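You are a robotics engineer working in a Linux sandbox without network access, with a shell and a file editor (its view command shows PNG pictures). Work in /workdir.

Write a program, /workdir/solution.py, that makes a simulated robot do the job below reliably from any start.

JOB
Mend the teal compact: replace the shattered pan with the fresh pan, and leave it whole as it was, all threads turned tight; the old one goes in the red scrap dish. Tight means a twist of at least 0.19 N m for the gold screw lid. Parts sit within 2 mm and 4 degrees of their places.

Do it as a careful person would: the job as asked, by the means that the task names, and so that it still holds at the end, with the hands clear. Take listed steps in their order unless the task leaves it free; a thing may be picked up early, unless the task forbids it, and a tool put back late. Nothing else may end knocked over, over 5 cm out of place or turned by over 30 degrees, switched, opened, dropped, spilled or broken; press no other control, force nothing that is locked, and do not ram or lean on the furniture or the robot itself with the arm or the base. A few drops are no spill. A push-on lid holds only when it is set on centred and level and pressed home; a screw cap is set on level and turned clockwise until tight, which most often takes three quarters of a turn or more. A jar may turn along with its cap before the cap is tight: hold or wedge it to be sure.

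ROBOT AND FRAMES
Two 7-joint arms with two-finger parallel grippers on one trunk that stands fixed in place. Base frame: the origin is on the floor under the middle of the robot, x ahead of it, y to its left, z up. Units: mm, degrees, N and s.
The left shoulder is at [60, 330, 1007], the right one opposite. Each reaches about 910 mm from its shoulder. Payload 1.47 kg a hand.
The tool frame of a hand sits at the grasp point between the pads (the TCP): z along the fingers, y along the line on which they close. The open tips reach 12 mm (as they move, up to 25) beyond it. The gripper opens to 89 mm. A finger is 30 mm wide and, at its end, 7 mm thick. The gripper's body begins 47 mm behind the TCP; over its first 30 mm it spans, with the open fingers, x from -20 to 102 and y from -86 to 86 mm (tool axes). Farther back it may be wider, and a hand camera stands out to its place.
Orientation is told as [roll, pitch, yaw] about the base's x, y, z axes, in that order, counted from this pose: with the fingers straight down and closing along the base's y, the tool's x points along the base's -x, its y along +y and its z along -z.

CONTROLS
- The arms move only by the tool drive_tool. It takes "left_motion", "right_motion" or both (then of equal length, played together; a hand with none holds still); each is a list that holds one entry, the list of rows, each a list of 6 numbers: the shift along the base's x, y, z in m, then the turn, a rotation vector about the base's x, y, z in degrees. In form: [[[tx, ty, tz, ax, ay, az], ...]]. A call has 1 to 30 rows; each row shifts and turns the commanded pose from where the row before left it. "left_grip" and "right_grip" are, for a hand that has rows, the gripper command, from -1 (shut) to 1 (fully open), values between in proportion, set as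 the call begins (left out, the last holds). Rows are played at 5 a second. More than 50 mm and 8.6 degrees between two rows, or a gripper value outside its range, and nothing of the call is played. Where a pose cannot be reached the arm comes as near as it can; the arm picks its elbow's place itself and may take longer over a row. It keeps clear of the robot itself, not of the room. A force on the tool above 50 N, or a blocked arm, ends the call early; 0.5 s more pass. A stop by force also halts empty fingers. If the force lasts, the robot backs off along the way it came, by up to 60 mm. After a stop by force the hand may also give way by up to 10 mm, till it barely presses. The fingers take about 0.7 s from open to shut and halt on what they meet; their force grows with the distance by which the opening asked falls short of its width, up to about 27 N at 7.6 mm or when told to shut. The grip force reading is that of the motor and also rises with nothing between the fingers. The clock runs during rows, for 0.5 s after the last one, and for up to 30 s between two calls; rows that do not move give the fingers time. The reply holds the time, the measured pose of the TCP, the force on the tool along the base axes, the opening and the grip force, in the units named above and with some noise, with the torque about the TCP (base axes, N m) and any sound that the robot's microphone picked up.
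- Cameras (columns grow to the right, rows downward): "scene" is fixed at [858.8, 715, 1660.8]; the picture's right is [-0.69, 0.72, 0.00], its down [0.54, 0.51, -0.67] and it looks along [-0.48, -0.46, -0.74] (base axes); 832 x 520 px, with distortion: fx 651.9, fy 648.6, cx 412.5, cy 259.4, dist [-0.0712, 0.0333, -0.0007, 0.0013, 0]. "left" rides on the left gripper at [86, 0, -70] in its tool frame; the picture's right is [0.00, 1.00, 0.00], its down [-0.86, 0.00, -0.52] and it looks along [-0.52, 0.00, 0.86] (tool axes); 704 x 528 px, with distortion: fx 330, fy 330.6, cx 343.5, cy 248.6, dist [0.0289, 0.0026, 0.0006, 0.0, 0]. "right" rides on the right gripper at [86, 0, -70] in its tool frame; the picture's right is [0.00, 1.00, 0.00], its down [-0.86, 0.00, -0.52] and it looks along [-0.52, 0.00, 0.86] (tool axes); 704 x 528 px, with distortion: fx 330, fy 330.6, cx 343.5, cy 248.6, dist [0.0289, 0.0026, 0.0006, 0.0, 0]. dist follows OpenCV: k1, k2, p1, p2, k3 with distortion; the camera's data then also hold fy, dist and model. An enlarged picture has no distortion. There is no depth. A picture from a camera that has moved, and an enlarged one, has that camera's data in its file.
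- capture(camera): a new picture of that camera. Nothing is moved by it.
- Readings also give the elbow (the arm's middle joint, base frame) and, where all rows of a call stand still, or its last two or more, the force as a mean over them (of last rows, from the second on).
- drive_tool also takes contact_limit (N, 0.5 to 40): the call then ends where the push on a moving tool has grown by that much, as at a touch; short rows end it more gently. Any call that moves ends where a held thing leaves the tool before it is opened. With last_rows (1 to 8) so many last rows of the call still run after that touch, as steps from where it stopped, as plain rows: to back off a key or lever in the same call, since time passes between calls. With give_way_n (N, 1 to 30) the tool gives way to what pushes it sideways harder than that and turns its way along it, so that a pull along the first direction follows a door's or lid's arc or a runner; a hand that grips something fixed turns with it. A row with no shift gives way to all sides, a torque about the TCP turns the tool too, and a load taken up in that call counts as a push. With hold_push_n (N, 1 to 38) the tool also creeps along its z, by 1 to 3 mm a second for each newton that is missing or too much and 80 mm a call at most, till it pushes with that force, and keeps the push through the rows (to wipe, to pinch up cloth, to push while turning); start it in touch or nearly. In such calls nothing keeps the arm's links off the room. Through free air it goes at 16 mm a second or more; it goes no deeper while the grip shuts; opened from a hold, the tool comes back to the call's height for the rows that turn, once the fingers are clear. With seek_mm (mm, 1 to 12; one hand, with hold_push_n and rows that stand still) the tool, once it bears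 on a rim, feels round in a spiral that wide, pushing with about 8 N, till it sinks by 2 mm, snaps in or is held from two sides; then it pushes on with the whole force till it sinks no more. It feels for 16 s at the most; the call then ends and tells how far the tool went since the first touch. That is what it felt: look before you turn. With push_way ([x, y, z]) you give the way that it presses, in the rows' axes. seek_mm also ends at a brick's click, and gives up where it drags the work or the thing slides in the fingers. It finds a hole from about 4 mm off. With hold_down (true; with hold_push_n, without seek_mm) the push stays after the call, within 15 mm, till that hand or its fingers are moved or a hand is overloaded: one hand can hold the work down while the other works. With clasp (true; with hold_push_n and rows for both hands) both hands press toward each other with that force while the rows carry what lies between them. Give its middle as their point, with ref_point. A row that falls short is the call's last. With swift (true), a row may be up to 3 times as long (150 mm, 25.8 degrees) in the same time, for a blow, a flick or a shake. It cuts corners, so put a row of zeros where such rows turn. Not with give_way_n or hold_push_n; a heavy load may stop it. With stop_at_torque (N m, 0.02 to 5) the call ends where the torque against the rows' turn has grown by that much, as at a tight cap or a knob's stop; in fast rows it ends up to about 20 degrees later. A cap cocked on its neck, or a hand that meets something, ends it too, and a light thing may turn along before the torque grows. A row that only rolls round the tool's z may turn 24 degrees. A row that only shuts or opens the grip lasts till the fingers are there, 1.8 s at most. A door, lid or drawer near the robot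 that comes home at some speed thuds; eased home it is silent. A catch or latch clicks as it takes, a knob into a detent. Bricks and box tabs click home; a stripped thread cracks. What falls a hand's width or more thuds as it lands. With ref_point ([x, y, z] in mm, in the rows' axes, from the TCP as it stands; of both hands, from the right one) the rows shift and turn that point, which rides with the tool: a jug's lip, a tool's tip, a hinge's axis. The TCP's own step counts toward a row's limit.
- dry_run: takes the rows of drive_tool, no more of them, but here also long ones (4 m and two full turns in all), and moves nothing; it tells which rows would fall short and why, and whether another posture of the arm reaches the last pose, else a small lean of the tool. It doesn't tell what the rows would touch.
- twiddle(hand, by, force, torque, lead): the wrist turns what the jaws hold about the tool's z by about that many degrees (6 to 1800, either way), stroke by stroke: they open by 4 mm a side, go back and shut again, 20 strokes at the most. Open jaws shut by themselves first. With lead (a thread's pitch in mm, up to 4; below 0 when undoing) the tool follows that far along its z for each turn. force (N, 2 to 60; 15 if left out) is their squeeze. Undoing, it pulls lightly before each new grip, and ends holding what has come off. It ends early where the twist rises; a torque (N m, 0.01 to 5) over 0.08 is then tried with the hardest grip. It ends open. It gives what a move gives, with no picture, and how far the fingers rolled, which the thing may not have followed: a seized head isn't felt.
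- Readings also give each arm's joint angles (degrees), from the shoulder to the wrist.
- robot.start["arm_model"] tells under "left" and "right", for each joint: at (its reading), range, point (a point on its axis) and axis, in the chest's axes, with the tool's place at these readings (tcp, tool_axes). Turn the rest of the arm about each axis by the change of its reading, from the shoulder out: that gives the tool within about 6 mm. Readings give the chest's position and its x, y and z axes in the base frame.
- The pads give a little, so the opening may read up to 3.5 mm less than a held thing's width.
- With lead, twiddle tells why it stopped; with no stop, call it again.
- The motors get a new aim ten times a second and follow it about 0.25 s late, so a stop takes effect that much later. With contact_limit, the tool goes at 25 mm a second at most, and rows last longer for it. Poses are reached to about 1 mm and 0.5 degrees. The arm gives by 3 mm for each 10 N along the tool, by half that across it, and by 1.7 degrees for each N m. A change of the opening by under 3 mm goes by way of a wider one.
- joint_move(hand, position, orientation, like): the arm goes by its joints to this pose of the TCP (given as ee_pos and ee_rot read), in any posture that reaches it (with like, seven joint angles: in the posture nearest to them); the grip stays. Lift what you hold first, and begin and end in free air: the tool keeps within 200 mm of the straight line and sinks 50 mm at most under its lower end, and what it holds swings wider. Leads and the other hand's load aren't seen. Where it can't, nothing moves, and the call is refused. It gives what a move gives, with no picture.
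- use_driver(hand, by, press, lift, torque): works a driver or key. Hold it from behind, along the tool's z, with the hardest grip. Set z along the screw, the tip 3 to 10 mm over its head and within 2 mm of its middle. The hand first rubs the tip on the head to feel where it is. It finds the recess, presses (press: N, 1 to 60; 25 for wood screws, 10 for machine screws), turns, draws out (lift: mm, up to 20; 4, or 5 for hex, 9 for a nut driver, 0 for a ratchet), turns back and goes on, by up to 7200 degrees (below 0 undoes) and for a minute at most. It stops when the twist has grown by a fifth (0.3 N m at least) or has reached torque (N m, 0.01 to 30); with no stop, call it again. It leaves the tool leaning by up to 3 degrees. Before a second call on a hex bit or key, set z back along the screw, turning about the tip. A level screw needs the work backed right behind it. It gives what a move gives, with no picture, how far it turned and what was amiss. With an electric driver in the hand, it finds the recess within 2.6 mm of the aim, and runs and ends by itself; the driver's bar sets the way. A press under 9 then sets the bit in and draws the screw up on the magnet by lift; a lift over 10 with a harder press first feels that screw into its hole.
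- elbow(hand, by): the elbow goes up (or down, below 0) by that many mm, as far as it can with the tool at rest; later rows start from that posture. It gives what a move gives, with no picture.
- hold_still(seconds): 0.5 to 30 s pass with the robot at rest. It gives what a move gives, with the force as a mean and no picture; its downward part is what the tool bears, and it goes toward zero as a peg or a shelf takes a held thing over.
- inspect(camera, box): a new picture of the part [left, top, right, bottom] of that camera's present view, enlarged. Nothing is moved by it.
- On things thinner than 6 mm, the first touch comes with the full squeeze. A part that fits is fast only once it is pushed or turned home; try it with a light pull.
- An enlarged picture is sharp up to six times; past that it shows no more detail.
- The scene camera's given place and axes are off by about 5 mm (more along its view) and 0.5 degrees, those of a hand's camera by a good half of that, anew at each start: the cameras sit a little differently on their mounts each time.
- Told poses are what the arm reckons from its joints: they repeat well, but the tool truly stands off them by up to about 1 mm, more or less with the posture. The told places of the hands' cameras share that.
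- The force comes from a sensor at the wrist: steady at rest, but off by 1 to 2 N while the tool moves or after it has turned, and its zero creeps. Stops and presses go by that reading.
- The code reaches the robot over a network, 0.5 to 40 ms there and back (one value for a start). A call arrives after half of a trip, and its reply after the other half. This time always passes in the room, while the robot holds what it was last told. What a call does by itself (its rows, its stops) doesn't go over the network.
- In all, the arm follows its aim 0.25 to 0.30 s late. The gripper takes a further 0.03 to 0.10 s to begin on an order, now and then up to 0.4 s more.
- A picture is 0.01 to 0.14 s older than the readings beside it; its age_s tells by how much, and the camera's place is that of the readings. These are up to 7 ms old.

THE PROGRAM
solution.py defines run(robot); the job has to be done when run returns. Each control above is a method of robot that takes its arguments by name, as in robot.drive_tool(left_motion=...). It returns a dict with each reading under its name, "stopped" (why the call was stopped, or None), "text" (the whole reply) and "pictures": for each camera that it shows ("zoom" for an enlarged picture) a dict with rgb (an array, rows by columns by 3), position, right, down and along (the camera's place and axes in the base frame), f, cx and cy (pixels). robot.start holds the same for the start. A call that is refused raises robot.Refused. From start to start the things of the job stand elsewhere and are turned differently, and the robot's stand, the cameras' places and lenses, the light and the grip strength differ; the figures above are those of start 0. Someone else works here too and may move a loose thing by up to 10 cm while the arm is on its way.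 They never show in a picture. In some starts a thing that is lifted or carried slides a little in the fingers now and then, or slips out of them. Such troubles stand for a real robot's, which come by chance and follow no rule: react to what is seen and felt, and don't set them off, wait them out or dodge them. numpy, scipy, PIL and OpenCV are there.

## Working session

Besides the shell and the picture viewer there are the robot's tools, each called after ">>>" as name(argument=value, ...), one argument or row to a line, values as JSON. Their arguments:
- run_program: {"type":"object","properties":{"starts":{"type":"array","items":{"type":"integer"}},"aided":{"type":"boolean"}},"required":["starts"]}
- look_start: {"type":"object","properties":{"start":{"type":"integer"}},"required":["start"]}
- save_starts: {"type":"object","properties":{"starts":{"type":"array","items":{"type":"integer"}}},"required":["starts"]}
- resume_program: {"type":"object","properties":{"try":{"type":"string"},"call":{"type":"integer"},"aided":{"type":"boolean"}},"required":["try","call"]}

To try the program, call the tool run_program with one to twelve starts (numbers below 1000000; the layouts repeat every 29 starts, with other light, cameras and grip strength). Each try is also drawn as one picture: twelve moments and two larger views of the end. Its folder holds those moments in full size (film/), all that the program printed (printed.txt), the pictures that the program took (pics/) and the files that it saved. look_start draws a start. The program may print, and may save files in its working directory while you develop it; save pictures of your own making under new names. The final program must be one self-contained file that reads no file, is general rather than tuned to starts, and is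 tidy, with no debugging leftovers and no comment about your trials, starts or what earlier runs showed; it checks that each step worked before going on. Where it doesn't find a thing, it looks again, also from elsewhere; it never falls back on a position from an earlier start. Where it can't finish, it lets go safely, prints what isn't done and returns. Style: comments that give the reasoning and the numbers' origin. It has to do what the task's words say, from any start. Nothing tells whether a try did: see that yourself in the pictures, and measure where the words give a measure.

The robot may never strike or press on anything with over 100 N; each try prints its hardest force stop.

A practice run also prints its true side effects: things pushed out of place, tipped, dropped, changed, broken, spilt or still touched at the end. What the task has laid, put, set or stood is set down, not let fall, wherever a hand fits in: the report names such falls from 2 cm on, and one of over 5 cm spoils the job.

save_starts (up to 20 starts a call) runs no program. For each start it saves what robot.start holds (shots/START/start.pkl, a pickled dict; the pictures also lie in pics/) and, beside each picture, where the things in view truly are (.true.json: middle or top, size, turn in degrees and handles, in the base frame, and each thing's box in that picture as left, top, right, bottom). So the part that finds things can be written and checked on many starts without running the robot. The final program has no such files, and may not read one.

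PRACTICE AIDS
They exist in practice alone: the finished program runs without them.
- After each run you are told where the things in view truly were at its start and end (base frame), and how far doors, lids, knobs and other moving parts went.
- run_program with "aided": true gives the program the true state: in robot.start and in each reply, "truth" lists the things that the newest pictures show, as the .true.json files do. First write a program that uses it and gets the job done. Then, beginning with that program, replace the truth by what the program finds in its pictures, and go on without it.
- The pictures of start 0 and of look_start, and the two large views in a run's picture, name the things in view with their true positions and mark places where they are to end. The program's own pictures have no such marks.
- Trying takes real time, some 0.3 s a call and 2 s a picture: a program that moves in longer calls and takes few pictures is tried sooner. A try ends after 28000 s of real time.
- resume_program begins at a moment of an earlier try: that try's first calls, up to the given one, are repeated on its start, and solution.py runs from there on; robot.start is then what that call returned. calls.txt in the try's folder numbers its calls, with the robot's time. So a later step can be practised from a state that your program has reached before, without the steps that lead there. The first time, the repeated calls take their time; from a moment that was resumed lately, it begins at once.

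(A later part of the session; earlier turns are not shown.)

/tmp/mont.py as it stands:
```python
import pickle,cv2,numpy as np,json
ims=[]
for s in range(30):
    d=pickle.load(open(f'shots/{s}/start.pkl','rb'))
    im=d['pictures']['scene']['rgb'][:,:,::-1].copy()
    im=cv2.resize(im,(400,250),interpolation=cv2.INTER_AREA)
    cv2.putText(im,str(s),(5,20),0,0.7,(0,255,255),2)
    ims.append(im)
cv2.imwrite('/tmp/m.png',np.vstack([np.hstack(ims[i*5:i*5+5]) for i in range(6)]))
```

View /tmp/a.png

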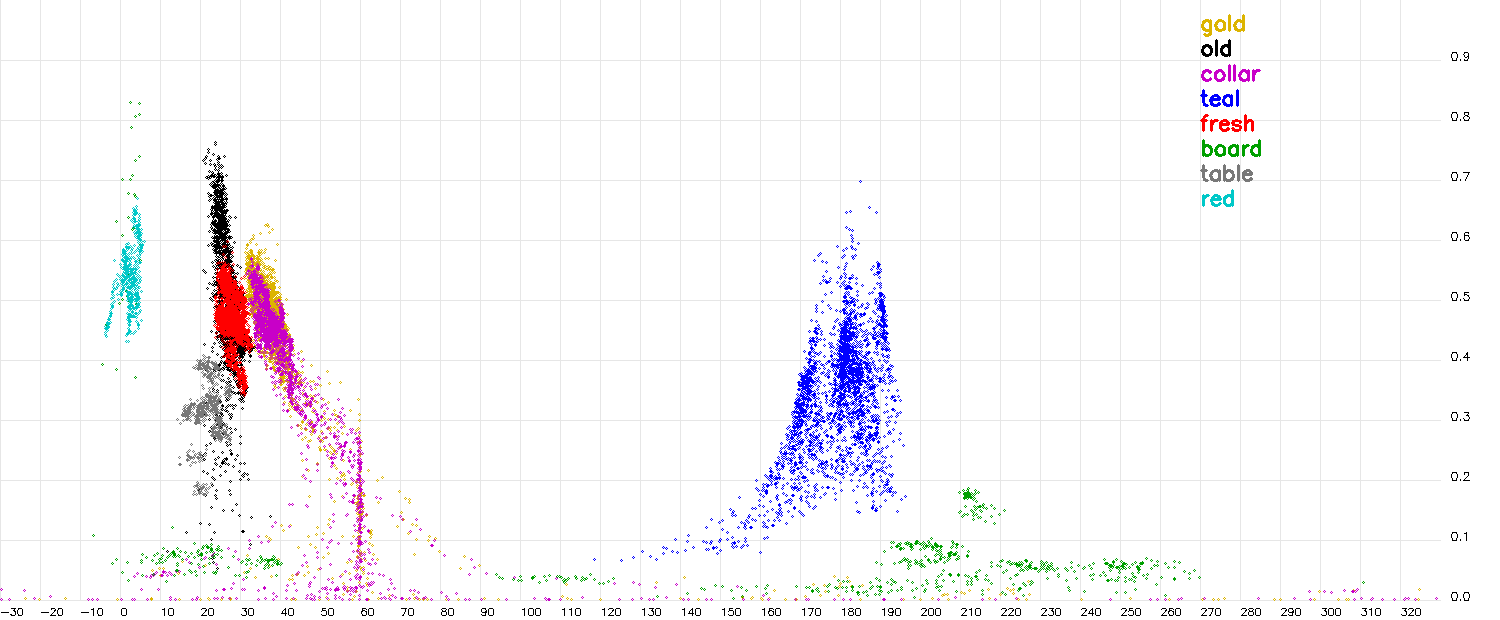

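```bash
cd /workdir; ls; ls dev; wc -l dev/final.py; sed -n 1,330p dev/final.py
```

```text
dev
pics
runs
shots
solution.py
start0
aided1.py
aided2.py
build.sh
data.py
dist.py
ev.py
final.py
harness.py
lib0.py
mont.py
show.py
t1.py
t2.py
t3.py
t4.py
t5.py
t6.py
vis.py
945 dev/final.py
"""Mend the teal compact.

The gold lid is unscrewed and laid on the work board, the shattered pan is set into the red dish,
the fresh pan into the compact, and the lid is screwed down again.

Lid, pans and the compact's collar are round and of known size, so one enlarged picture from a
hand camera gives a part's place and tilt. Every part is looked at just before it is gripped, in
the fingers just before it is set down, and once more afterwards. A step that did not work is
begun again from what is then seen. Units: mm, degrees, N and N m, in the base frame.
"""
import math
from collections import namedtuple
from contextlib import suppress

import cv2
import numpy as np
from scipy.signal import fftconvolve
from scipy.spatial.transform import Rotation

UP = np.array([0.0, 0.0, 1.0])

# The parts' sizes. level: height of the top over the board when the part is in the compact.
# bite: how far below the top the fingertips hold it; in the compact they then stay clear of what
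# is underneath. outline: the circles that show as edges, each as radius, depth below the top and
# the half angle of the arc, on the camera's side, that the part does not hide itself.
Part = namedtuple('Part', 'name width height level bite outline')
PAN_OUTLINE = ((22, 0, 180), (21.3, 0, 180), (22, 10, 60))
LID = Part('gold lid', 57, 14, 25, 10.5, ((22, 0, 180), (27.5, 0, 180), (28.5, 1, 120), (28.5, 14, 60)))
OLD = Part('shattered pan', 44, 10, 21, 5.5, PAN_OUTLINE)
FRESH = Part('fresh pan', 44, 10, 21, 5.5, PAN_OUTLINE)
COLLAR = Part('empty compact', 52, 3, 14, 0, ((23.2, 0, 180), (26, 0, 180)))
STACK = (LID, OLD, FRESH, COLLAR)    # what can be uppermost in the compact
BODY, COMPACT_RADIUS = 11, 43        # the teal body: its height, and out to the corners of its 64 mm square
DISH_SIDE, DISH_FLOOR, DISH_RIM = 105, 4, 16
PITCH = 2.5                          # of the lid's thread, which is one turn long
TIGHT = 0.27                         # the 0.19 asked for plus a margin; twice this would shift the board

HOVER = 42       # TCP over a part's top when it is looked at: the fingers then hide none of it ...
CARRY = 26       # underside of a carried part over the board: 5 mm over a pan in the compact
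SPARE = 14       # opening beyond a part's width; more would only bring the fingers near other things
TRIES = 6

Pose = namedtuple('Pose', 'top axis')


class Mishap(Exception):
    """A move did not end as planned; the step can be begun again."""


class Stuck(Exception):
    """The job cannot go on."""


def unit(vectors):
    return vectors / np.linalg.norm(vectors, axis=-1, keepdims=True)


def apart(a, b):
    """Distance as seen from above."""
    return np.linalg.norm(np.asarray(a)[..., :2] - np.asarray(b)[..., :2], axis=-1)


def at_height(point, z):
    return np.array([point[0], point[1], z], float)


def tilt(pose):
    return math.degrees(math.acos(min(pose.axis[2], 1.0)))


def tip_reach(gap):
    """How far the fingertips stand beyond the TCP: they swing forward as they close."""
    return np.interp(gap, [0, 36, 45, 58, 67, 76, 89], [24.3, 24.3, 23.6, 21.2, 19.4, 17.0, 12.2])


# ---------------------------------------------------------------------------------------- seeing

class View:
    """A picture with its camera; shift corrects the camera's told place."""

    def __init__(self, picture, shift=0.0):
        self.rgb = cv2.GaussianBlur(picture['rgb'].astype(np.float32), (0, 0), 0.8)
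        self.eye = np.array(picture['position']) + shift
        self.axes = np.array([picture['right'], picture['down'], picture['along']])
        self.focal = np.array([picture['f'], picture.get('fy', picture['f'])])
        self.middle = np.array([picture['cx'], picture['cy']])
        self.dist = picture.get('dist', np.zeros(5))

    def pixel(self, points):
        seen = (points - self.eye) @ self.axes.T
        x, y = np.clip(np.moveaxis(seen[..., :2] / np.maximum(seen[..., 2:], 1), -1, 0), -2, 2)
        k1, k2, p1, p2, k3 = self.dist
        r2 = x * x + y * y
        radial = 1 + r2 * (k1 + r2 * (k2 + r2 * k3))
        u = x * radial + 2 * p1 * x * y + p2 * (r2 + 2 * x * x)
        v = y * radial + 2 * p2 * x * y + p1 * (r2 + 2 * y * y)
        return np.stack([u, v], -1) * self.focal + self.middle

    def scale(self, point):
        """Pixels per mm at a point."""
        return self.focal[0] / max((point - self.eye) @ self.axes[2], 1)

    def sample(self, pixels):
        """Colours at a grid of pixels; not a number outside the picture."""
        return cv2.remap(self.rgb, pixels.astype(np.float32), None, cv2.INTER_LINEAR,
                         borderValue=(np.nan,) * 3)

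    def flat(self, centre, half, cell):
        """A level square about centre: its grid of points, and their colours."""
        steps = np.arange(-half, half + 1, cell)
        x, y = np.meshgrid(steps, steps, indexing='ij')
        grid = centre + np.dstack([x, y, 0 * x])
        return grid, self.sample(self.pixel(grid))

    def circle(self, pose, radius, depth=0, span=180):
        """Points every 3 degrees on a circle about a part's axis, and the tangents there."""
        near = unit(np.cross(pose.axis, np.cross(self.eye - pose.top, pose.axis)))
        angles = np.radians(np.arange(1.5 - span, span, 3))[:, None]
        outward = np.cos(angles) * near + np.sin(angles) * np.cross(pose.axis, near)
        return pose.top - depth * pose.axis + radius * outward, np.cross(pose.axis, outward)

    def band(self, pose, radii, depth=0, span=180):
        """Colours on such circles, a row for each radius."""
        return self.sample(self.pixel(np.stack([self.circle(pose, r, depth, span)[0] for r in radii])))


def hsv(rgb):
    hue, saturation, value = np.moveaxis(cv2.cvtColor(rgb, cv2.COLOR_RGB2HSV), -1, 0)
    return (hue + 30) % 360 - 30, saturation, value


# The colour classes are wide, so that a colour cast does not matter; shape tells the rest.
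def red(rgb):
    hue, saturation, value = hsv(rgb)
    return (hue > -15) & (hue < 11) & (saturation > 0.38) & (value > 45)


def warm(rgb):
    """Powder or gold; where gold mirrors a lamp it is white."""
    hue, saturation, value = hsv(rgb)
    return (hue > 15) & (hue < 70) & (saturation > 0.2) | (value > 225)


def teal(rgb):
    hue, saturation, _ = hsv(rgb)
    return (hue > 145) & (hue < 202) & (saturation > 0.14)


def round_places(view, part, around, spread, slack):
    """Likely places of a part's top, best first, within spread of around and slack of its height.

    The picture is laid flat at several heights and matched with the part's top circles. Edge
    directions are doubled and edge strengths levelled, so that contrast and its sign drop out.
    """
    rim = 31
    x, y = np.mgrid[-rim:rim + 1, -rim:rim + 1]
    ring = sum(np.exp(-0.5 * (np.hypot(x, y) - r) ** 2) for r, depth, _ in part.outline if depth == 0)
    template = ring / ring.sum() * np.exp(-2j * np.arctan2(y, x))
    peaks = []
    for rise in np.linspace(-slack, slack, 7):
        grid, rgb = view.flat(around + rise * UP, spread + rim, 1)
        along_x, along_y = np.gradient(np.sqrt(rgb), axis=(0, 1))
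        edges = np.nan_to_num(((along_x + 1j * along_y) ** 2).sum(2))
        score = fftconvolve(edges / (np.abs(edges) + 0.1), template, 'valid').real.astype(np.float32)
        best = (score == cv2.dilate(score, np.ones((15, 15)))) & (score > 0.2)
        peaks += zip(score[best], grid[rim:-rim, rim:-rim][best])
    places = []
    # Of two like matches the one nearer to the expected place comes first.
    for _, place in sorted(peaks, key=lambda peak: apart(peak[1], around) / 500 - peak[0]):
        if all(np.linalg.norm(view.pixel(place) - view.pixel(p)) > 20 * view.scale(p) for p in places):
            places.append(place)
    return places[:4]


def fit_outline(view, part, pose, windows):
    """Draws the part's outline onto the picture's edges, sought within ever narrower windows (mm).

    Returns the share of the outline that lies on an edge, and the pose.
    """
    for window in windows:
        points, tangents = map(np.vstack, zip(*(view.circle(pose, *edge) for edge in part.outline)))
        pixels, scale = view.pixel(points), view.scale(pose.top)
        normals = unit(view.pixel(points + tangents) - pixels + 1e-9)[:, ::-1] * [1, -1]
        sigma = np.clip(window * scale, 0.8, 40)
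        steps = np.arange(-int(2.5 * sigma) - 3, int(2.5 * sigma) + 4)
        strips = np.sqrt(view.sample(pixels[:, None] + steps[:, None] * normals[:, None]))
        slope = np.nan_to_num(np.linalg.norm(np.diff(strips, axis=1), axis=2))
        before, here, after = slope[:, :-2], slope[:, 1:-1], slope[:, 2:]
        is_edge = (here > before) & (here >= after)
        # A parabola through three slopes places an edge between pixels; slopes under 0.25 are grain.
        offsets = steps[1:-2] + 0.5 + 0.5 * (after - before) / np.where(is_edge, 2 * here - before - after, 1)
        weights = is_edge * here ** 2 / (here ** 2 + 0.25 ** 2) * np.exp(-0.5 * (offsets / sigma) ** 2)
        chosen = np.arange(len(points)), weights.argmax(1)
        offset, weight = offsets[chosen], weights[chosen]
        # One damped least squares step in three shifts and two tilts (as mm at a 25 mm radius).
        moves = [*np.eye(3), *(np.cross(axis, points - pose.top) / 25 for axis in np.eye(3)[:2])]
        effect = np.stack([((view.pixel(points + m) - pixels) * normals).sum(1) for m in moves], 1)
        step = np.linalg.solve(effect.T * weight @ effect + 0.05 * scale ** 2 * np.eye(5),
                               effect.T @ (weight * offset))
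        pose = Pose(pose.top + step[:3], Rotation.from_rotvec([*step[3:] / 25, 0]).apply(pose.axis))
    return weight.mean(), pose


def looks_like(view, part, pose):
    inside, ring = view.band(pose, range(6, 19)), view.band(pose, [24, 25])
    if part is LID:
        return warm(ring).mean() > 0.8
    if part is COLLAR:
        return warm(ring).mean() > 0.7 and teal(inside).mean() > 0.4
    # Going round, a fresh pan's ridges keep their brightness (2 % from step to step); cracks do not (15 %).
    light = inside.sum(2)
    cracked = np.abs(light - np.roll(light, 2, axis=1)).mean() > 0.065 * light.mean()
    return warm(inside).mean() > 0.7 and cracked == (part is OLD)


def measure(view, part, guess):
    """The pose of a part near guess in an enlarged picture, or None if that is something else."""
    askew = [unit(UP + 0.3 * np.array([math.cos(a), math.sin(a), 0])) for a in np.arange(6) * math.pi / 3]
    for axis in [UP] + askew:
        _, rough = fit_outline(view, part, Pose(guess, axis), (3, 2.5, 2, 1.5, 1, 0.7))
        # A pan's rim is two edges 3 % apart, so a fit can settle on the wrong one at a wrong distance.
        starts = [Pose(rough.top + k * (rough.top - view.eye), rough.axis) for k in (-0.03, 0, 0.03)]
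        share, pose = max((fit_outline(view, part, start, (0.7, 0.5, 0.35, 0.25, 0.2, 0.2)) for start in starts),
                          key=lambda fit: fit[0])
        if share > 0.55 and tilt(pose) < 40 and looks_like(view, part, pose):
            return pose
    return None


def dish_from_afar(views):
    """Where two of the views agree on a red patch of the dish's size, at any table's height."""
    cell = 7
    side = DISH_SIDE // cell
    best, place = 0.3, None
    for z in range(500, 1000, 5):
        matches = []
        for view in views:
            grid, rgb = view.flat(np.array([650, 0, z]), 600, cell)
            inside, all_round = (cv2.boxFilter(red(rgb).astype(np.float32), -1, (n, n), normalize=False)
                                 for n in (side, side + 8))
            matches.append(np.maximum(inside - (all_round - inside), 0) / side ** 2)
        second, first = np.sort(matches, axis=0)[-2:]
        agreed = np.sqrt(first * second)
        if agreed.max() > best:
            best, place = agreed.max(), grid.reshape(-1, 3)[agreed.argmax()]
    return place


def dish_from_above(view, around):
    """The dish's middle, if all four sides are in view. At half its height, its walls shift it least."""
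    grid, rgb = view.flat(around, 250, 2)
    patches, _ = cv2.findContours(red(rgb).astype(np.uint8), cv2.RETR_EXTERNAL, cv2.CHAIN_APPROX_NONE)
    for patch in sorted(patches, key=cv2.contourArea, reverse=True):
        (column, row), sides, _ = cv2.minAreaRect(patch)
        if all(abs(2 * side - DISH_SIDE) < 14 for side in sides):
            return grid[round(row), round(column)]
    return None


def free_spots(view, compact):
    """Places with a lid's radius and 6 mm more of bare board all round.

    Bare board has the tint that prevails beside the compact, and is neither dark like a finger nor
    white like the compact's frame.
    """
    grid, rgb = view.flat(compact, 200, 2)
    board = np.nanmedian(rgb[np.abs(apart(grid, compact) - 70) < 10], axis=0)
    light = rgb.sum(2) / board.sum()
    tint = rgb / (rgb.sum(2, keepdims=True) + 1) - board / board.sum()
    bare = (np.abs(tint).max(2) < 0.025) & (light > 0.55) & (light < 1.35)
    bare = np.pad(cv2.medianBlur(bare.astype(np.uint8), 3), 1)
    room = 2 * cv2.distanceTransform(bare, cv2.DIST_L2, 5)[1:-1, 1:-1]
    return grid[room > LID.width / 2 + 6]


# ---------------------------------------------------------------------------------------- moving

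class Arm:
    """One arm. Its aim is a place, a yaw and a lean, which tips the fingers away from the robot.

    Roll is the yaw counted from the arm's heading. The wrist's range covers rolls from 50 to 310;
    at 180 the hand camera is on the far side.
    """

    def __init__(self, robot, side):
        self.robot, self.side = robot, side
        self.shoulder = np.add(robot.start['chest position'], robot.start['arm_model'][side]['point'][0])
        self.home = self.shoulder + [400, 0, 30]       # high, and out of the other arm's way
        self.reading = robot.start
        self.yaw, self.lean = 180.0, 0.0
        self.mount = np.zeros(3)                       # correction of the camera's place, tool axes
        self.calibrated = False
        self.held = None                               # the part in the fingers ...
        self.hold = None                               # ... and its top, from the TCP in tool axes
        self.close_up = None                           # the last enlarged picture
        self.adopt_pose()

    def read(self, name):
        return np.array(self.reading[f'{self.side}_{name}'], float)

    @property
    def place(self):
        return self.read('ee_pos')

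    @property
    def gap(self):
        return float(self.read('finger_gap'))

    @staticmethod
    def tool(yaw, lean):
        """The tool's axes; the robot counts its angles from fingers down with x pointing back."""
        return Rotation.from_euler('xyz', [0, 180 + lean, yaw], degrees=True)

    @property
    def axes(self):
        return self.tool(self.yaw, self.lean)

    def adopt_pose(self):
        """After a stop the next rows count from where the tool is."""
        self.aim = self.place
        self.aim_turn = Rotation.from_euler('xyz', self.read('ee_rot'), degrees=True)
        self.yaw = self.yaw_at(self.aim, (self.read('ee_rot')[2] - self.yaw_at(self.aim, 0)) % 360)

    def yaw_at(self, place, roll):
        return math.degrees(math.atan2(place[1] - self.shoulder[1], place[0] - self.shoulder[0])) + roll

    def lean_for(self, place):
        """The least lean at which the TCP gets to a place (or to each of many).

        By the arm model the wrist lies 247 mm behind the TCP and 76 mm to its side, and goes up to
```

```bash
cd /workdir; sed -n 330,800p dev/final.py
```

```text
        By the arm model the wrist lies 247 mm behind the TCP and 76 mm to its side, and goes up to
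        about 650 mm from the shoulder; 641 keeps the elbow a little bent.
        """
        lean = np.radians(np.arange(46))
        out = apart(place, self.shoulder)[..., None] - 247 * np.sin(lean) - 76 * np.cos(lean)
        up = np.asarray(place)[..., 2:] - self.shoulder[2] + 247 * np.cos(lean) - 76 * np.sin(lean)
        reached = np.hypot(out, up) < 641
        return np.where(reached.any(-1), reached.argmax(-1), 90)

    def within_reach(self, place, lean):
        """The place, drawn toward the shoulder as far as that lean needs."""
        while self.lean_for(place) > lean and apart(place, self.shoulder) > 400:
            place = place + 2 * unit(at_height(self.shoulder - place, 0))
        return place

    def follow(self, path, gap=None, **limits):
        """Plays a path of (place, yaw, lean), a row each. Tells whether one of the limits ended it."""
        grip = {} if gap is None else {f'{self.side}_grip': float(np.clip(gap / 44.5 - 1, -1, 1))}
        stopped = None
        while path and not stopped:
            rows = []
            for place, self.yaw, self.lean in path[:30]:
                turn = Rotation.from_euler('xyz', [0, self.lean, self.yaw], degrees=True)
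                rows.append([*(place - self.aim) / 1000, *(turn * self.aim_turn.inv()).as_rotvec(degrees=True)])
                self.aim, self.aim_turn = place, turn
            path = path[30:]
            motion = {f'{self.side}_motion': [np.array(rows).tolist()]}
            self.reading = self.robot.drive_tool(**motion, **grip, **limits)
            stopped = self.reading['stopped']
        fell_short = np.linalg.norm(self.place - self.aim) > 5
        if stopped or fell_short:
            self.adopt_pose()
        if self.held and self.gap < self.held.width - 8:
            lost, self.held = self.held, None
            raise Mishap(f'the {lost.name} left the fingers')
        if stopped and not limits or fell_short and not stopped:
            raise Mishap(f'the {self.side} arm did not get there ({stopped or "it fell short"})')
        return bool(stopped)

    def move(self, place, yaw=None, lean=None, gap=None, step=30, **limits):
        """A straight move, of step mm and 8 degrees a row at most."""
        start = np.array([*self.aim, self.yaw, self.lean])
        end = np.array([*place, self.yaw if yaw is None else yaw, self.lean if lean is None else lean])
        count = max(np.linalg.norm((end - start)[:3]) / step, np.linalg.norm((end - start)[3:]) / 8, 1)
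        path = np.linspace(start, end, math.ceil(count) + 1)[1:]
        return self.follow([(p[:3], p[3], p[4]) for p in path], gap, **limits)

    def rise(self, by, **options):
        return self.move(self.aim + by * UP, **options)

    def feel_down(self, z, step=1, limit=2):
        """Goes down to z or to a touch; at 1 mm a row the arm's lag adds only about 4 N."""
        return self.move(at_height(self.aim, z), step=step, contact_limit=limit)

    def turn(self, by, rate, about=None, thread=0.0, **limits):
        """Turns about an upright axis, rate degrees a row, rising along a thread of that pitch."""
        centre = self.aim if about is None else at_height(about, self.aim[2])
        path = [(centre + Rotation.from_euler('z', a, degrees=True).apply(self.aim - centre) + thread * a / 360 * UP,
                 self.yaw + a, self.lean) for a in np.linspace(0, by, math.ceil(abs(by) / rate) + 1)[1:]]
        return self.follow(path, **limits)

    def set_gap(self, gap):
        """Such a row lasts till the fingers are there."""
        self.reading = self.robot.drive_tool(**{f'{self.side}_motion': [[[0.0] * 6]],
                                                f'{self.side}_grip': float(np.clip(gap / 44.5 - 1, -1, 1))})
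        if self.reading['stopped']:
            self.adopt_pose()

    def grip(self, part):
        self.set_gap(0)
        # The pads give by up to 3.5 mm.
        gap = self.gap
        if not -4 < gap - part.width < 2.5:
            self.set_gap(max(gap + 4, part.width + SPARE))
            raise Mishap(f'the fingers did not close on the {part.name} (opening {gap:.0f} mm)')
        self.held = part

    def release(self):
        self.held = None
        self.set_gap(self.gap + SPARE)

    def unfold(self):
        """From any posture to home, elbow up and wrist in mid range. Tells whether that was possible."""
        try:
            self.reading = self.robot.joint_move(hand=self.side, position=self.home.tolist(),
                                                 orientation=[0, 0, 180], like=[0, 0, 0, 100, 0, 80, 0])
        except self.robot.Refused:
            return False
        self.lean = 0.0
        self.adopt_pose()
        return not self.reading['stopped']

    def withdraw(self):
        if np.linalg.norm(self.aim - self.home) > 5:
            self.move(self.within_reach(self.aim + 50 * UP, self.lean))
            self.move(self.home, 180, 0, step=45)

    def picture(self):
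        return View(self.robot.capture(camera=self.side)['pictures'][self.side], self.axes.apply(self.mount))

    def zoom(self, view, point):
        """An enlarged picture of the 120 mm about a point of the present view."""
        size = np.array(view.rgb.shape[1::-1])
        half = size / 2 * np.clip(120 * view.scale(point) / size[0], 1 / 6, 1)
        middle = np.clip(view.pixel(point), half, size - half)
        reply = self.robot.inspect(camera=self.side, box=[int(v) for v in (*(middle - half), *(middle + half))])
        self.close_up = View(reply['pictures']['zoom'], self.axes.apply(self.mount))
        return self.close_up

    def look(self, part, around, spread=30, slack=12):
        """The part's pose, if it is in view within spread of around and within slack of that height."""
        view = self.picture()
        for guess in round_places(view, part, around, spread, slack):
            pose = measure(self.zoom(view, guess), part, guess)
            if pose and abs(pose.top[2] - around[2]) < slack + 8:
                return pose
        return None


# ---------------------------------------------------------------------------------------- the job

class Job:
    def __init__(self, robot):
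        self.robot = robot
        self.arms = [Arm(robot, 'left'), Arm(robot, 'right')]
        self.arm = None            # the arm at work; the other waits at home
        self.board = None          # height of the board's top
        self.compact = None        # middle of the compact, at that height
        self.dish = None           # middle of the dish
        self.spots = None          # free places on the board
        self.seen = {}             # where each part was last seen or set down
        self.attempt = 0
        self.steps = [
            ('take off the gold lid', LID, self.lay_lid_aside, self.lid_is_aside),
            ('put the shattered pan in the red dish', OLD, self.scrap_old_pan, self.is_in_dish),
            ('set the fresh pan into the compact', FRESH, self.seat_fresh_pan, self.pan_is_seated),
            ('screw the gold lid on tight', LID, self.close_compact, self.lid_is_home),
        ]
        self.to_do = [step[0] for step in self.steps]
        self.twist = 0.0           # with which the lid was last tightened

    # ---- finding things

    def in_compact(self, part):
        return self.compact + part.level * UP

    def least_lean(self, arm, places):
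        return max(int(arm.lean_for(place + HOVER * UP)) for place in places)

    def best_arm(self, places, keep=0.5):
        """The arm that reaches the places most upright; the one at work may lean keep degrees more."""
        return min(self.arms, key=lambda arm: (self.least_lean(arm, places) - keep * (arm is self.arm),
                                               apart(arm.shoulder, places[0])))

    def use(self, arm):
        if self.arm not in (None, arm):
            self.arm.withdraw()
        self.arm = arm

    def overlook(self, point):
        """Brings a camera 300 mm over a point; with a lean of 12 the fingers are out of its way."""
        self.use(self.best_arm([point], keep=15))
        self.arm.move(self.arm.within_reach(point + [-70, 0, 215], 12), 180, 12, gap=89, step=45)

    def search(self, name, around, find):
        """Looks from above, then from other places, till find returns something."""
        for shift in ([0, 0, 0], [0, 110, 0], [0, -110, 0], [-100, 0, 0], [70, 0, 0], [0, 0, 80]):
            self.overlook(around + shift)
            found = find()
            if found is not None:
                return found
        raise Stuck(f'the {name} is not to be seen')

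    def search_part(self, part, around):
        self.seen[part] = self.search(part.name, around, lambda: self.arm.look(part, around, 220, 15))

    def spot_compact(self, parts, spread, slack):
        """The compact is known by whichever of the parts is uppermost in it, with teal round about."""
        for part in parts:
            pose = self.arm.look(part, self.in_compact(part), spread, slack)
            if pose and teal(self.arm.close_up.band(pose, [30, 33, 36], part.level - BODY, 90)).mean() > 0.2:
                return part, pose
        return None

    def search_compact(self):
        _, pose = self.search('teal compact', self.compact, lambda: self.spot_compact(STACK, 220, 12))
        self.compact = at_height(pose.top, self.board)

    def search_dish(self):
        around = at_height(self.dish, self.board + DISH_RIM / 2)
        self.dish = self.search('red dish', around, lambda: dish_from_above(self.arm.picture(), around))

    def search_spots(self):
        def find():
            spots = free_spots(self.arm.picture(), self.compact)
            return spots if len(spots) else None
        self.spots = self.search('free part of the board', self.compact, find)

    def hover(self, top, yaw, lean, gap):
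        """Brings the empty hand over a part; it comes from the side only when it is high enough."""
        arm = self.arm
        place = top - HOVER * Arm.tool(yaw, lean).apply(UP)
        place = arm.within_reach(at_height(place, max(place[2], self.board + COLLAR.level + HOVER)), lean)
        if arm.aim[2] < place[2] - 5:
            arm.rise(place[2] - arm.aim[2])
        arm.move(place, yaw, lean, gap, step=40)

    def locate(self, part, plan):
        """Gets the hand over a part and returns its pose. plan(pose) gives the arm, yaw and lean.

        A part that is not where it was is followed, and if need be searched for from above.
        """
        for _ in range(TRIES):
            expected = self.seen[part]
            arm, yaw, lean = plan(expected)
            self.use(arm)
            if not arm.calibrated:
                self.calibrate()
            self.hover(expected.top, yaw, lean, part.width + SPARE)
            pose = arm.look(part, expected.top, 110)
            if pose is None:
                self.search_part(part, at_height(expected.top, self.board + 15))
                continue
            self.seen[part] = pose
            if np.linalg.norm(pose.top - expected.top) < 8 and abs(tilt(pose) - tilt(expected)) < 4:
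                return pose
        raise Stuck(f'the {part.name} cannot be seen from close by')

    def plan_look(self, pose):
        """For a look alone, the hand stays as it is if it can."""
        arm = self.best_arm([pose.top], keep=10)
        lean = min(self.least_lean(arm, [pose.top]), 30)
        if arm is self.arm and lean <= arm.lean and 45 < arm.yaw - arm.yaw_at(pose.top, 0) < 315:
            return arm, arm.yaw, arm.lean
        return arm, arm.yaw_at(pose.top, 180), lean

    def calibrate(self):
        """Finds the camera's true place on the hand by looking at the compact.

        An error of the mount turns with the hand while the compact stays put, so three rolls give
        both, and a check. An error along the tool does not show so; it follows from the known height.
        """
        arm = self.arm
        for _ in range(3):
            parts, terms, tops = STACK, [], []
            for roll in (270, 180, 90):
                self.hover(self.in_compact(LID), arm.yaw_at(self.compact, roll), 0, 89)
                found = self.spot_compact(parts, 40, 15)
                if not found:
                    break
                parts = [found[0]]
                terms.append(np.c_[np.eye(2), arm.axes.as_matrix()[:2, :2]])
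                tops.append(found[1].top)
            else:
                tops = np.array(tops)
                (x, y, *error), misfit, *_ = np.linalg.lstsq(np.vstack(terms), tops[:, :2].ravel(), rcond=None)
                if misfit[0] < 1.5:
                    arm.mount -= [*error, self.in_compact(parts[0])[2] - tops[:, 2].mean()]
                    arm.calibrated = True
                    self.compact = np.array([x, y, self.board])
                    return
            self.search_compact()
        raise Stuck('the compact gives no steady place')

    def find_bench(self):
        """Unfolds the arms and finds the dish, whose red shows from afar; it stands on the board."""
        views = [View(picture) for picture in self.robot.start['pictures'].values()]
        folded = [arm for arm in self.arms if not arm.unfold()]
        if not all([arm.unfold() for arm in folded]):          # the other arm may have been in the way
            raise Stuck('an arm cannot get to its working posture')
        for inward in (None, 35, 0, 65):
            if inward is not None:
                for arm in self.arms:
                    arm.move(arm.home, 180 - inward * np.sign(arm.shoulder[1]), 35)
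                views = [View(self.robot.capture(camera=name)['pictures'][name])
                         for name in ('scene', 'left', 'right')]
                for arm in self.arms:
                    arm.move(arm.home, 180, 0)
            self.dish = dish_from_afar(views)
            if self.dish is not None:
                return
        raise Stuck('the red dish is not to be seen')

    def feel_height(self):
        """A touch on the lid gives the board's height, and with it the camera's height on the hand.

        Opened by 43 mm, the 7 mm fingertips come down on the metal ring and not on the window.
        """
        arm = self.arm
        expected = self.in_compact(LID) + tip_reach(43) * UP
        arm.move(expected + 16 * UP, gap=43)
        if not arm.feel_down(expected[2] - 15):
            raise Stuck('the lid is not felt where it is seen')
        error = arm.place[2] - expected[2]
        arm.mount[2] -= error
        self.board += error
        self.compact = at_height(self.compact, self.board)
        arm.rise(25)

    def survey(self):
        """Finds all that the job needs before anything is taken apart."""
        self.find_bench()
        # So far the height is good to about 20 mm, and the compact is only known to be near the dish.
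        self.compact = self.dish - DISH_RIM / 2 * UP
        _, lid = self.search('teal compact', self.compact, lambda: self.spot_compact([LID], 250, 30))
        self.compact = lid.top - LID.level * UP
        self.board = self.compact[2]
        self.use(self.best_arm([lid.top]))
        if self.least_lean(self.arm, [lid.top]):
            raise Stuck('the compact is too far off for an upright hand')
        self.calibrate()
        self.feel_height()
        self.seen = {part: Pose(self.in_compact(part), UP) for part in (LID, OLD)}
        self.search_spots()
        self.search_part(FRESH, self.compact + 15 * UP)

    # ---- taking up and setting down

    def obstacles(self, part):
        """All else on the board, as upright cylinders: the middle of the top, and the radius."""
        things = [(self.in_compact(COLLAR), COMPACT_RADIUS),
                  (at_height(self.dish, self.board + DISH_RIM), DISH_SIDE * 0.62)]
        return things + [(pose.top, other.width / 2) for other, pose in self.seen.items() if other is not part]

    def grip_yaw(self, arm, part, pose):
        """A yaw that keeps the open fingers off the neighbours and grips a tilted part where it is level."""
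        def cost(roll):
            closing = Arm.tool(arm.yaw_at(pose.top, roll), 0).apply([0, 1, 0])
            fingers = pose.top + np.outer([1, -1], closing) * (part.width + SPARE + 7) / 2
            crowding = sum(np.sum(np.maximum(radius + 25 - apart(fingers, top), 0) ** 2)
                           for top, radius in self.obstacles(part) if top[2] > pose.top[2] - part.bite - 0.5)
            slant = math.degrees(abs(closing @ pose.axis)) if tilt(pose) > 3 else 0
            # Each new attempt prefers another side, in case something unseen was in the way.
            return crowding + 10 * slant ** 2 + abs(roll - (180, 225, 135)[self.attempt % 3])
        return arm.yaw_at(pose.top, min(range(90, 271, 15), key=cost))

    def close_in(self, part, pose):
        """From over the part down around it, and shuts the fingers."""
        arm = self.arm
        # A leaning fingertip's lower corner is deeper than its middle, by half its 30 mm width.
        tips = pose.top - part.bite * pose.axis + 15 * math.sin(math.radians(arm.lean)) * UP
        goal = tips - tip_reach(part.width) * arm.axes.apply(UP)
        arm.move(at_height(goal, arm.aim[2]))
        if arm.feel_down(goal[2], step=3, limit=3) and arm.place[2] > goal[2] + 1.5:
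            raise Mishap(f'a finger met something beside the {part.name}')
        arm.grip(part)
        arm.hold = arm.axes.inv().apply(pose.top - arm.place)

    def lift(self):
        """No higher than needed: a part that slips out then has little way to fall."""
        arm = self.arm
        underside = arm.aim[2] + arm.axes.apply(arm.hold)[2] - arm.held.height
        arm.rise(max(self.board + CARRY - underside, 6), step=6)

    def pick_up(self, part, goal, most_lean):
        """Takes up a part. Tells whether this hand can bring it on to goal with at most that lean.

        The lean is the same at both ends, so that the part arrives level.
        """
        def plan(pose):
            places = [pose.top, goal]
            if self.least_lean(self.best_arm(places), places) > most_lean:
                places = [pose.top]
            arm = self.best_arm(places)
            lean = self.least_lean(arm, places)
            if lean > 30:
                raise Stuck(f'the {part.name} is out of reach')
            return arm, arm.yaw_at(np.mean(places, 0), 180) if lean else self.grip_yaw(arm, part, pose), lean

        self.close_in(part, self.locate(part, plan))
        self.lift()
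        return self.least_lean(self.arm, [goal]) <= self.arm.lean <= most_lean

    def stop_short_of(self, place):
        """Carries the part to where the camera sees place beside it."""
        arm = self.arm
        yaw = np.clip(arm.yaw, arm.yaw_at(place, 70), arm.yaw_at(place, 290))
        short = place - 60 * Arm.tool(yaw, 0).apply([1, 0, 0])
        self.carry(arm.within_reach(at_height(short, arm.aim[2]), arm.lean), yaw)

    def carry(self, place, yaw=None):
        arm, part = self.arm, self.arm.held
        try:
            arm.move(at_height(place, arm.aim[2]), yaw, step=20)
        finally:
            self.seen[part] = Pose(at_height(arm.place, self.board + part.height), UP)

    def set_down(self, place, yaw=None, most_tilt=40):
        """Sets the held part's underside on place, by touch, and keeps hold of it."""
        arm, part = self.arm, self.arm.held
        self.carry(place - arm.axes.apply(arm.hold), yaw)
        pose = arm.look(part, arm.place + arm.axes.apply(arm.hold), 20)
        if pose is None and most_tilt < 40 or pose and tilt(pose) > most_tilt:
            raise Mishap(f'the {part.name} is askew in the fingers')
        pose = pose or Pose(arm.place + arm.axes.apply(arm.hold), UP)
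        arm.hold = arm.axes.inv().apply(pose.top - arm.place)
        underside = pose.top - part.height * pose.axis - part.width / 2 * math.sin(math.radians(tilt(pose))) * UP
        goal = arm.place + place - underside
        arm.move(at_height(goal, arm.aim[2]))
        touched = arm.feel_down(goal[2] + 5, step=3, limit=3) or arm.feel_down(goal[2] - 5)
        if touched and arm.place[2] > goal[2] + 2:
            touched = arm.feel_down(goal[2] - 5)       # a stop on sensor noise does not come twice
        self.seen[part] = Pose(place + part.height * UP, UP)
        # On the collar instead of in it, a pan stands 3 mm too high.
        if not touched or arm.place[2] > goal[2] + 2.2:
            raise Mishap(f'the {part.name} did not come to rest at the expected height')

    def let_go(self):
        self.arm.release()
        self.arm.rise(25)

    def lay_aside(self):
        """Lays the held part on the nearest free spot, if possible one that both arms reach upright."""
        arm, part = self.arm, self.arm.held
        for _ in range(TRIES):
            over = self.spots + (CARRY + HOVER) * UP
            # Beside the part, the opening fingers need 20 mm.
            crowding = sum(np.maximum(radius + part.width / 2 + 20 - apart(self.spots, top), 0)
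                           for top, radius in self.obstacles(part))
            cost = (apart(self.spots, arm.place) + 10 * crowding + 20 * sum(a.lean_for(over) for a in self.arms)
                    + 1000 * (arm.lean_for(over) > arm.lean))
            spot = self.spots[cost.argmin()]
            self.stop_short_of(spot)
            rgb = arm.picture().band(Pose(spot, UP), range(4, 30, 2))
            if (red(rgb) | warm(rgb)).mean() < 0.05:           # nothing has been put there meanwhile
                self.set_down(spot)
                return self.let_go()
            self.spots = self.spots[apart(self.spots, spot) > 30]
            if not len(self.spots):
                break
        raise Stuck(f'there is no free spot for the {part.name}')

    def sight_compact(self, part):
        """With a part in hand, measures the compact afresh: any touch can shift it or the board a little."""
        self.stop_short_of(self.compact)
        pose = self.arm.look(part, self.in_compact(part))
        if pose is None or abs(pose.top[2] - self.in_compact(part)[2]) > 3 or tilt(pose) > 4:
            self.lay_aside()
            self.search_compact()
            raise Mishap('the compact is not where it was')
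        self.compact = at_height(pose.top, self.board)

    # ---- the thread

    def regrip(self, roll):
        """Opens, winds the wrist back to that roll and grips the lid again, centred on the thread."""
        arm = self.arm
        arm.release()
        arm.move(self.in_compact(LID) + (tip_reach(LID.width) - LID.bite + 1) * UP)
        arm.turn(arm.yaw_at(self.compact, roll) - arm.yaw, 20)
        arm.grip(LID)
        arm.hold = np.array([0, 0, tip_reach(LID.width) - LID.bite])

    def unscrew(self):
        """Takes the lid off the compact, which its frame keeps from turning."""
        def plan(pose):
            arm = self.best_arm([pose.top])
            return arm, arm.yaw_at(pose.top, 70), 0

        pose = self.locate(LID, plan)
        arm = self.arm
        self.compact = at_height(pose.top, self.board)
        self.close_in(LID, pose)
        self.twist = 0.0
        # Two strokes are 80 degrees more than the thread is long. Pressing by 1.2 mm (4 N) keeps the
        # loose compact down in its frame.
        for stroke in range(2):
            if stroke:
                self.regrip(70)
            arm.rise(-1.2)
            if arm.turn(220, 12, thread=PITCH, stop_at_torque=0.8):
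```

```bash
cd /workdir; cat dev/harness.py; cat dev/build.sh; cat dev/data.py; cat dev/mont.py; ls runs; ls runs/015_start2; ls runs/015_start2/pics | head -50
```

```text
# ======================= development harness (never part of the final program) =======================
import builtins, zlib, traceback
np.set_printoptions(suppress=True, precision=1, linewidth=200)
_LOG = []; _T = {}
_NM = {LID.name: ('gold screw lid', 7), OLD.name: ('shattered pan', 5), FRESH.name: ('fresh pan', 5), COLLAR.name: ('teal compact', 7)}
_KEEP = [v[0] for v in _NM.values()] + ['red scrap dish', 'small work board']
def log(*a): _LOG.append(' '.join(map(str, a)))
def print(*a): log('PRINT', *a); builtins.print(*a)
class _Proxy:
    def __init__(s, robot): s.r = robot; s.start = robot.start; s.Refused = robot.Refused; s.n = 0; s.note(robot.start)
    def note(s, r):
        ch = []
        for t in r.get('truth', []):
            if t['name'] in _KEEP:
                o = _T.get(t['name'])
                if o is None or o['centre'] != t['centre'] or o['tilt'] != t['tilt']: ch.append(f"{t['name'].split()[-2][:5]} {t['centre']} y{t['yaw']} t{t['tilt']}")
                _T[t['name']] = t
        return ch
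    def __getattr__(s, name):
        def call(**kw):
            s.n += 1
            r = getattr(s.r, name)(**kw); ch = s.note(r)
            side = kw.get('hand') or next((k.split('_')[0] for k in kw if k.endswith('_motion')), None)
            if side:
                f = [x.name for x in traceback.extract_stack()[-7:-1] if x.name not in ('follow', 'move', 'run', '_run', 'do', 'carry_out', 'w')]
                log(s.n, side[0], '/'.join(f[-3:]), r['time_s'], r[side + '_ee_pos'], r[side + '_ee_rot'], 'F', r[side + '_ft_force'], 'T', r[side + '_torque'][2], 'gap', r[side + '_finger_gap'], ch or '', (r['stopped'] or '')[:150])
            elif ch: log(s.n, name, ch)
            return r
        return call
_look = Arm.look; _measure = measure; _fit = fit_outline; _Q = []
def fit_outline(view, part, pose, windows):
    q, p = _fit(view, part, pose, windows)
    if windows[0] < 1: _Q.append(q)
    return q, p
def w(self, part, around, spread=30, slack=12):
    _Q.clear(); p = _look(self, part, around, spread, slack); t = _T.get(_NM[part.name][0])
    e = None if p is None or t is None else p.top - np.array(t['centre']) - [0, 0, _NM[part.name][1]]
    log('  LOOK', self.side[0], part.name, None if p is None else f'{p.top} tilt {tilt(p):.1f}', 'err', e, 'q %.2f' % max(_Q[-3:] or [0]), 'fits', len(_Q) // 3, 'mount', self.mount)
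    return p
Arm.look = w
_run = run
def run(robot):
    p = _Proxy(robot)
    key = zlib.crc32(repr(robot.start['left_ee_pos']).encode())
    if 'inject' in globals(): inject(p, key)
    try: _run(p)
    finally: open('log.txt', 'w').write('\n'.join(_LOG) + '\n')
#!/bin/sh
# build.sh [faultfile]: dev build with harness
cd /workdir; cat dev/final.py dev/harness.py $1 > solution.py; python3 -c "import solution"
import pickle,glob,cv2,numpy as np
from scipy.spatial.transform import Rotation as Rot
np.set_printoptions(suppress=True,precision=2,linewidth=200)
RUNS=sorted(glob.glob('/workdir/runs/01[234]_*'))
def load(d):
    L=pickle.load(open(d+'/log.pkl','rb'))
    for r in L:
        r['R']=Rot.from_euler('xyz',r['rot'],degrees=True)
    return L
def pic(r,k):
    p=dict(r[k]); p['rgb']=cv2.imdecode(p['rgb'],1); return p
NM={'lid':('gold screw lid',7),'old':('shattered pan',5),'fresh':('fresh pan',5),'collar':('teal compact',7)}
def true(r,k):
    n,h=NM[k]; return np.array(r['truth'][n]['centre'],float)+[0,0,h]
def subject(r):
    t=r['tag']
    if t in('over',): return None
    if t=='seat': return 'collar'
    if t=='done' or t.startswith('lid'): return 'lid'
    return t.split('_')[0]
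import sys,cv2,numpy as np
# usage: mont.py out cols scale rot files...
out,cols,scale,rot=sys.argv[1],int(sys.argv[2]),float(sys.argv[3]),int(sys.argv[4])
ims=[]
for f in sys.argv[5:]:
    im=cv2.imread(f)
    if rot: im=im[::-1,::-1].copy()
    im=cv2.resize(im,None,fx=scale,fy=scale,interpolation=cv2.INTER_AREA if scale<1 else cv2.INTER_CUBIC)
    cv2.putText(im,'/'.join(f.split('/')[-3:]).replace('pics/',''),(5,15),0,0.45,(0,255,255),1)
    ims.append(im)
h=max(i.shape[0] for i in ims); w=max(i.shape[1] for i in ims)
rows=(len(ims)+cols-1)//cols
M=np.zeros((rows*h,cols*w,3),np.uint8)
for k,i in enumerate(ims):
    M[k//cols*h:k//cols*h+i.shape[0],k%cols*w:k%cols*w+i.shape[1]]=i
cv2.imwrite(out,M)
002_start1
004_start0
005_start4
006_start4
007_start4
008_start4
009_start4
010_start4
011_start4
012_start0
012_start1
013_start2
013_start3
013_start5
013_start6
013_start7
013_start8
014_start10
014_start11
014_start12
014_start13
014_start14
014_start15
014_start16
014_start17
014_start18
014_start19
014_start20
014_start9
015_start2
calls.txt
film
film.png
log.txt
pics
printed.txt
solution.py
000_left.json
000_left.png
000_right.json
000_right.png
000_scene.json
000_scene.png
006_right.json
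006_right.png
007_zoom.json
007_zoom.png
009_right.json
009_right.png
010_zoom.json
010_zoom.png
013_right.json
013_right.png
014_zoom.json
014_zoom.png
016_right.json
016_right.png
017_zoom.json
017_zoom.png
023_right.json
023_right.png
025_right.json
025_right.png
026_zoom.json
026_zoom.png
028_zoom.json
028_zoom.png
030_right.json
030_right.png
031_zoom.json
031_zoom.png
048_right.json
048_right.png
049_zoom.json
049_zoom.png
051_right.json
051_right.png
053_right.json
053_right.png
054_zoom.json
054_zoom.png
064_right.json
064_right.png
065_zoom.json
065_zoom.png
067_right.json
067_right.png
```

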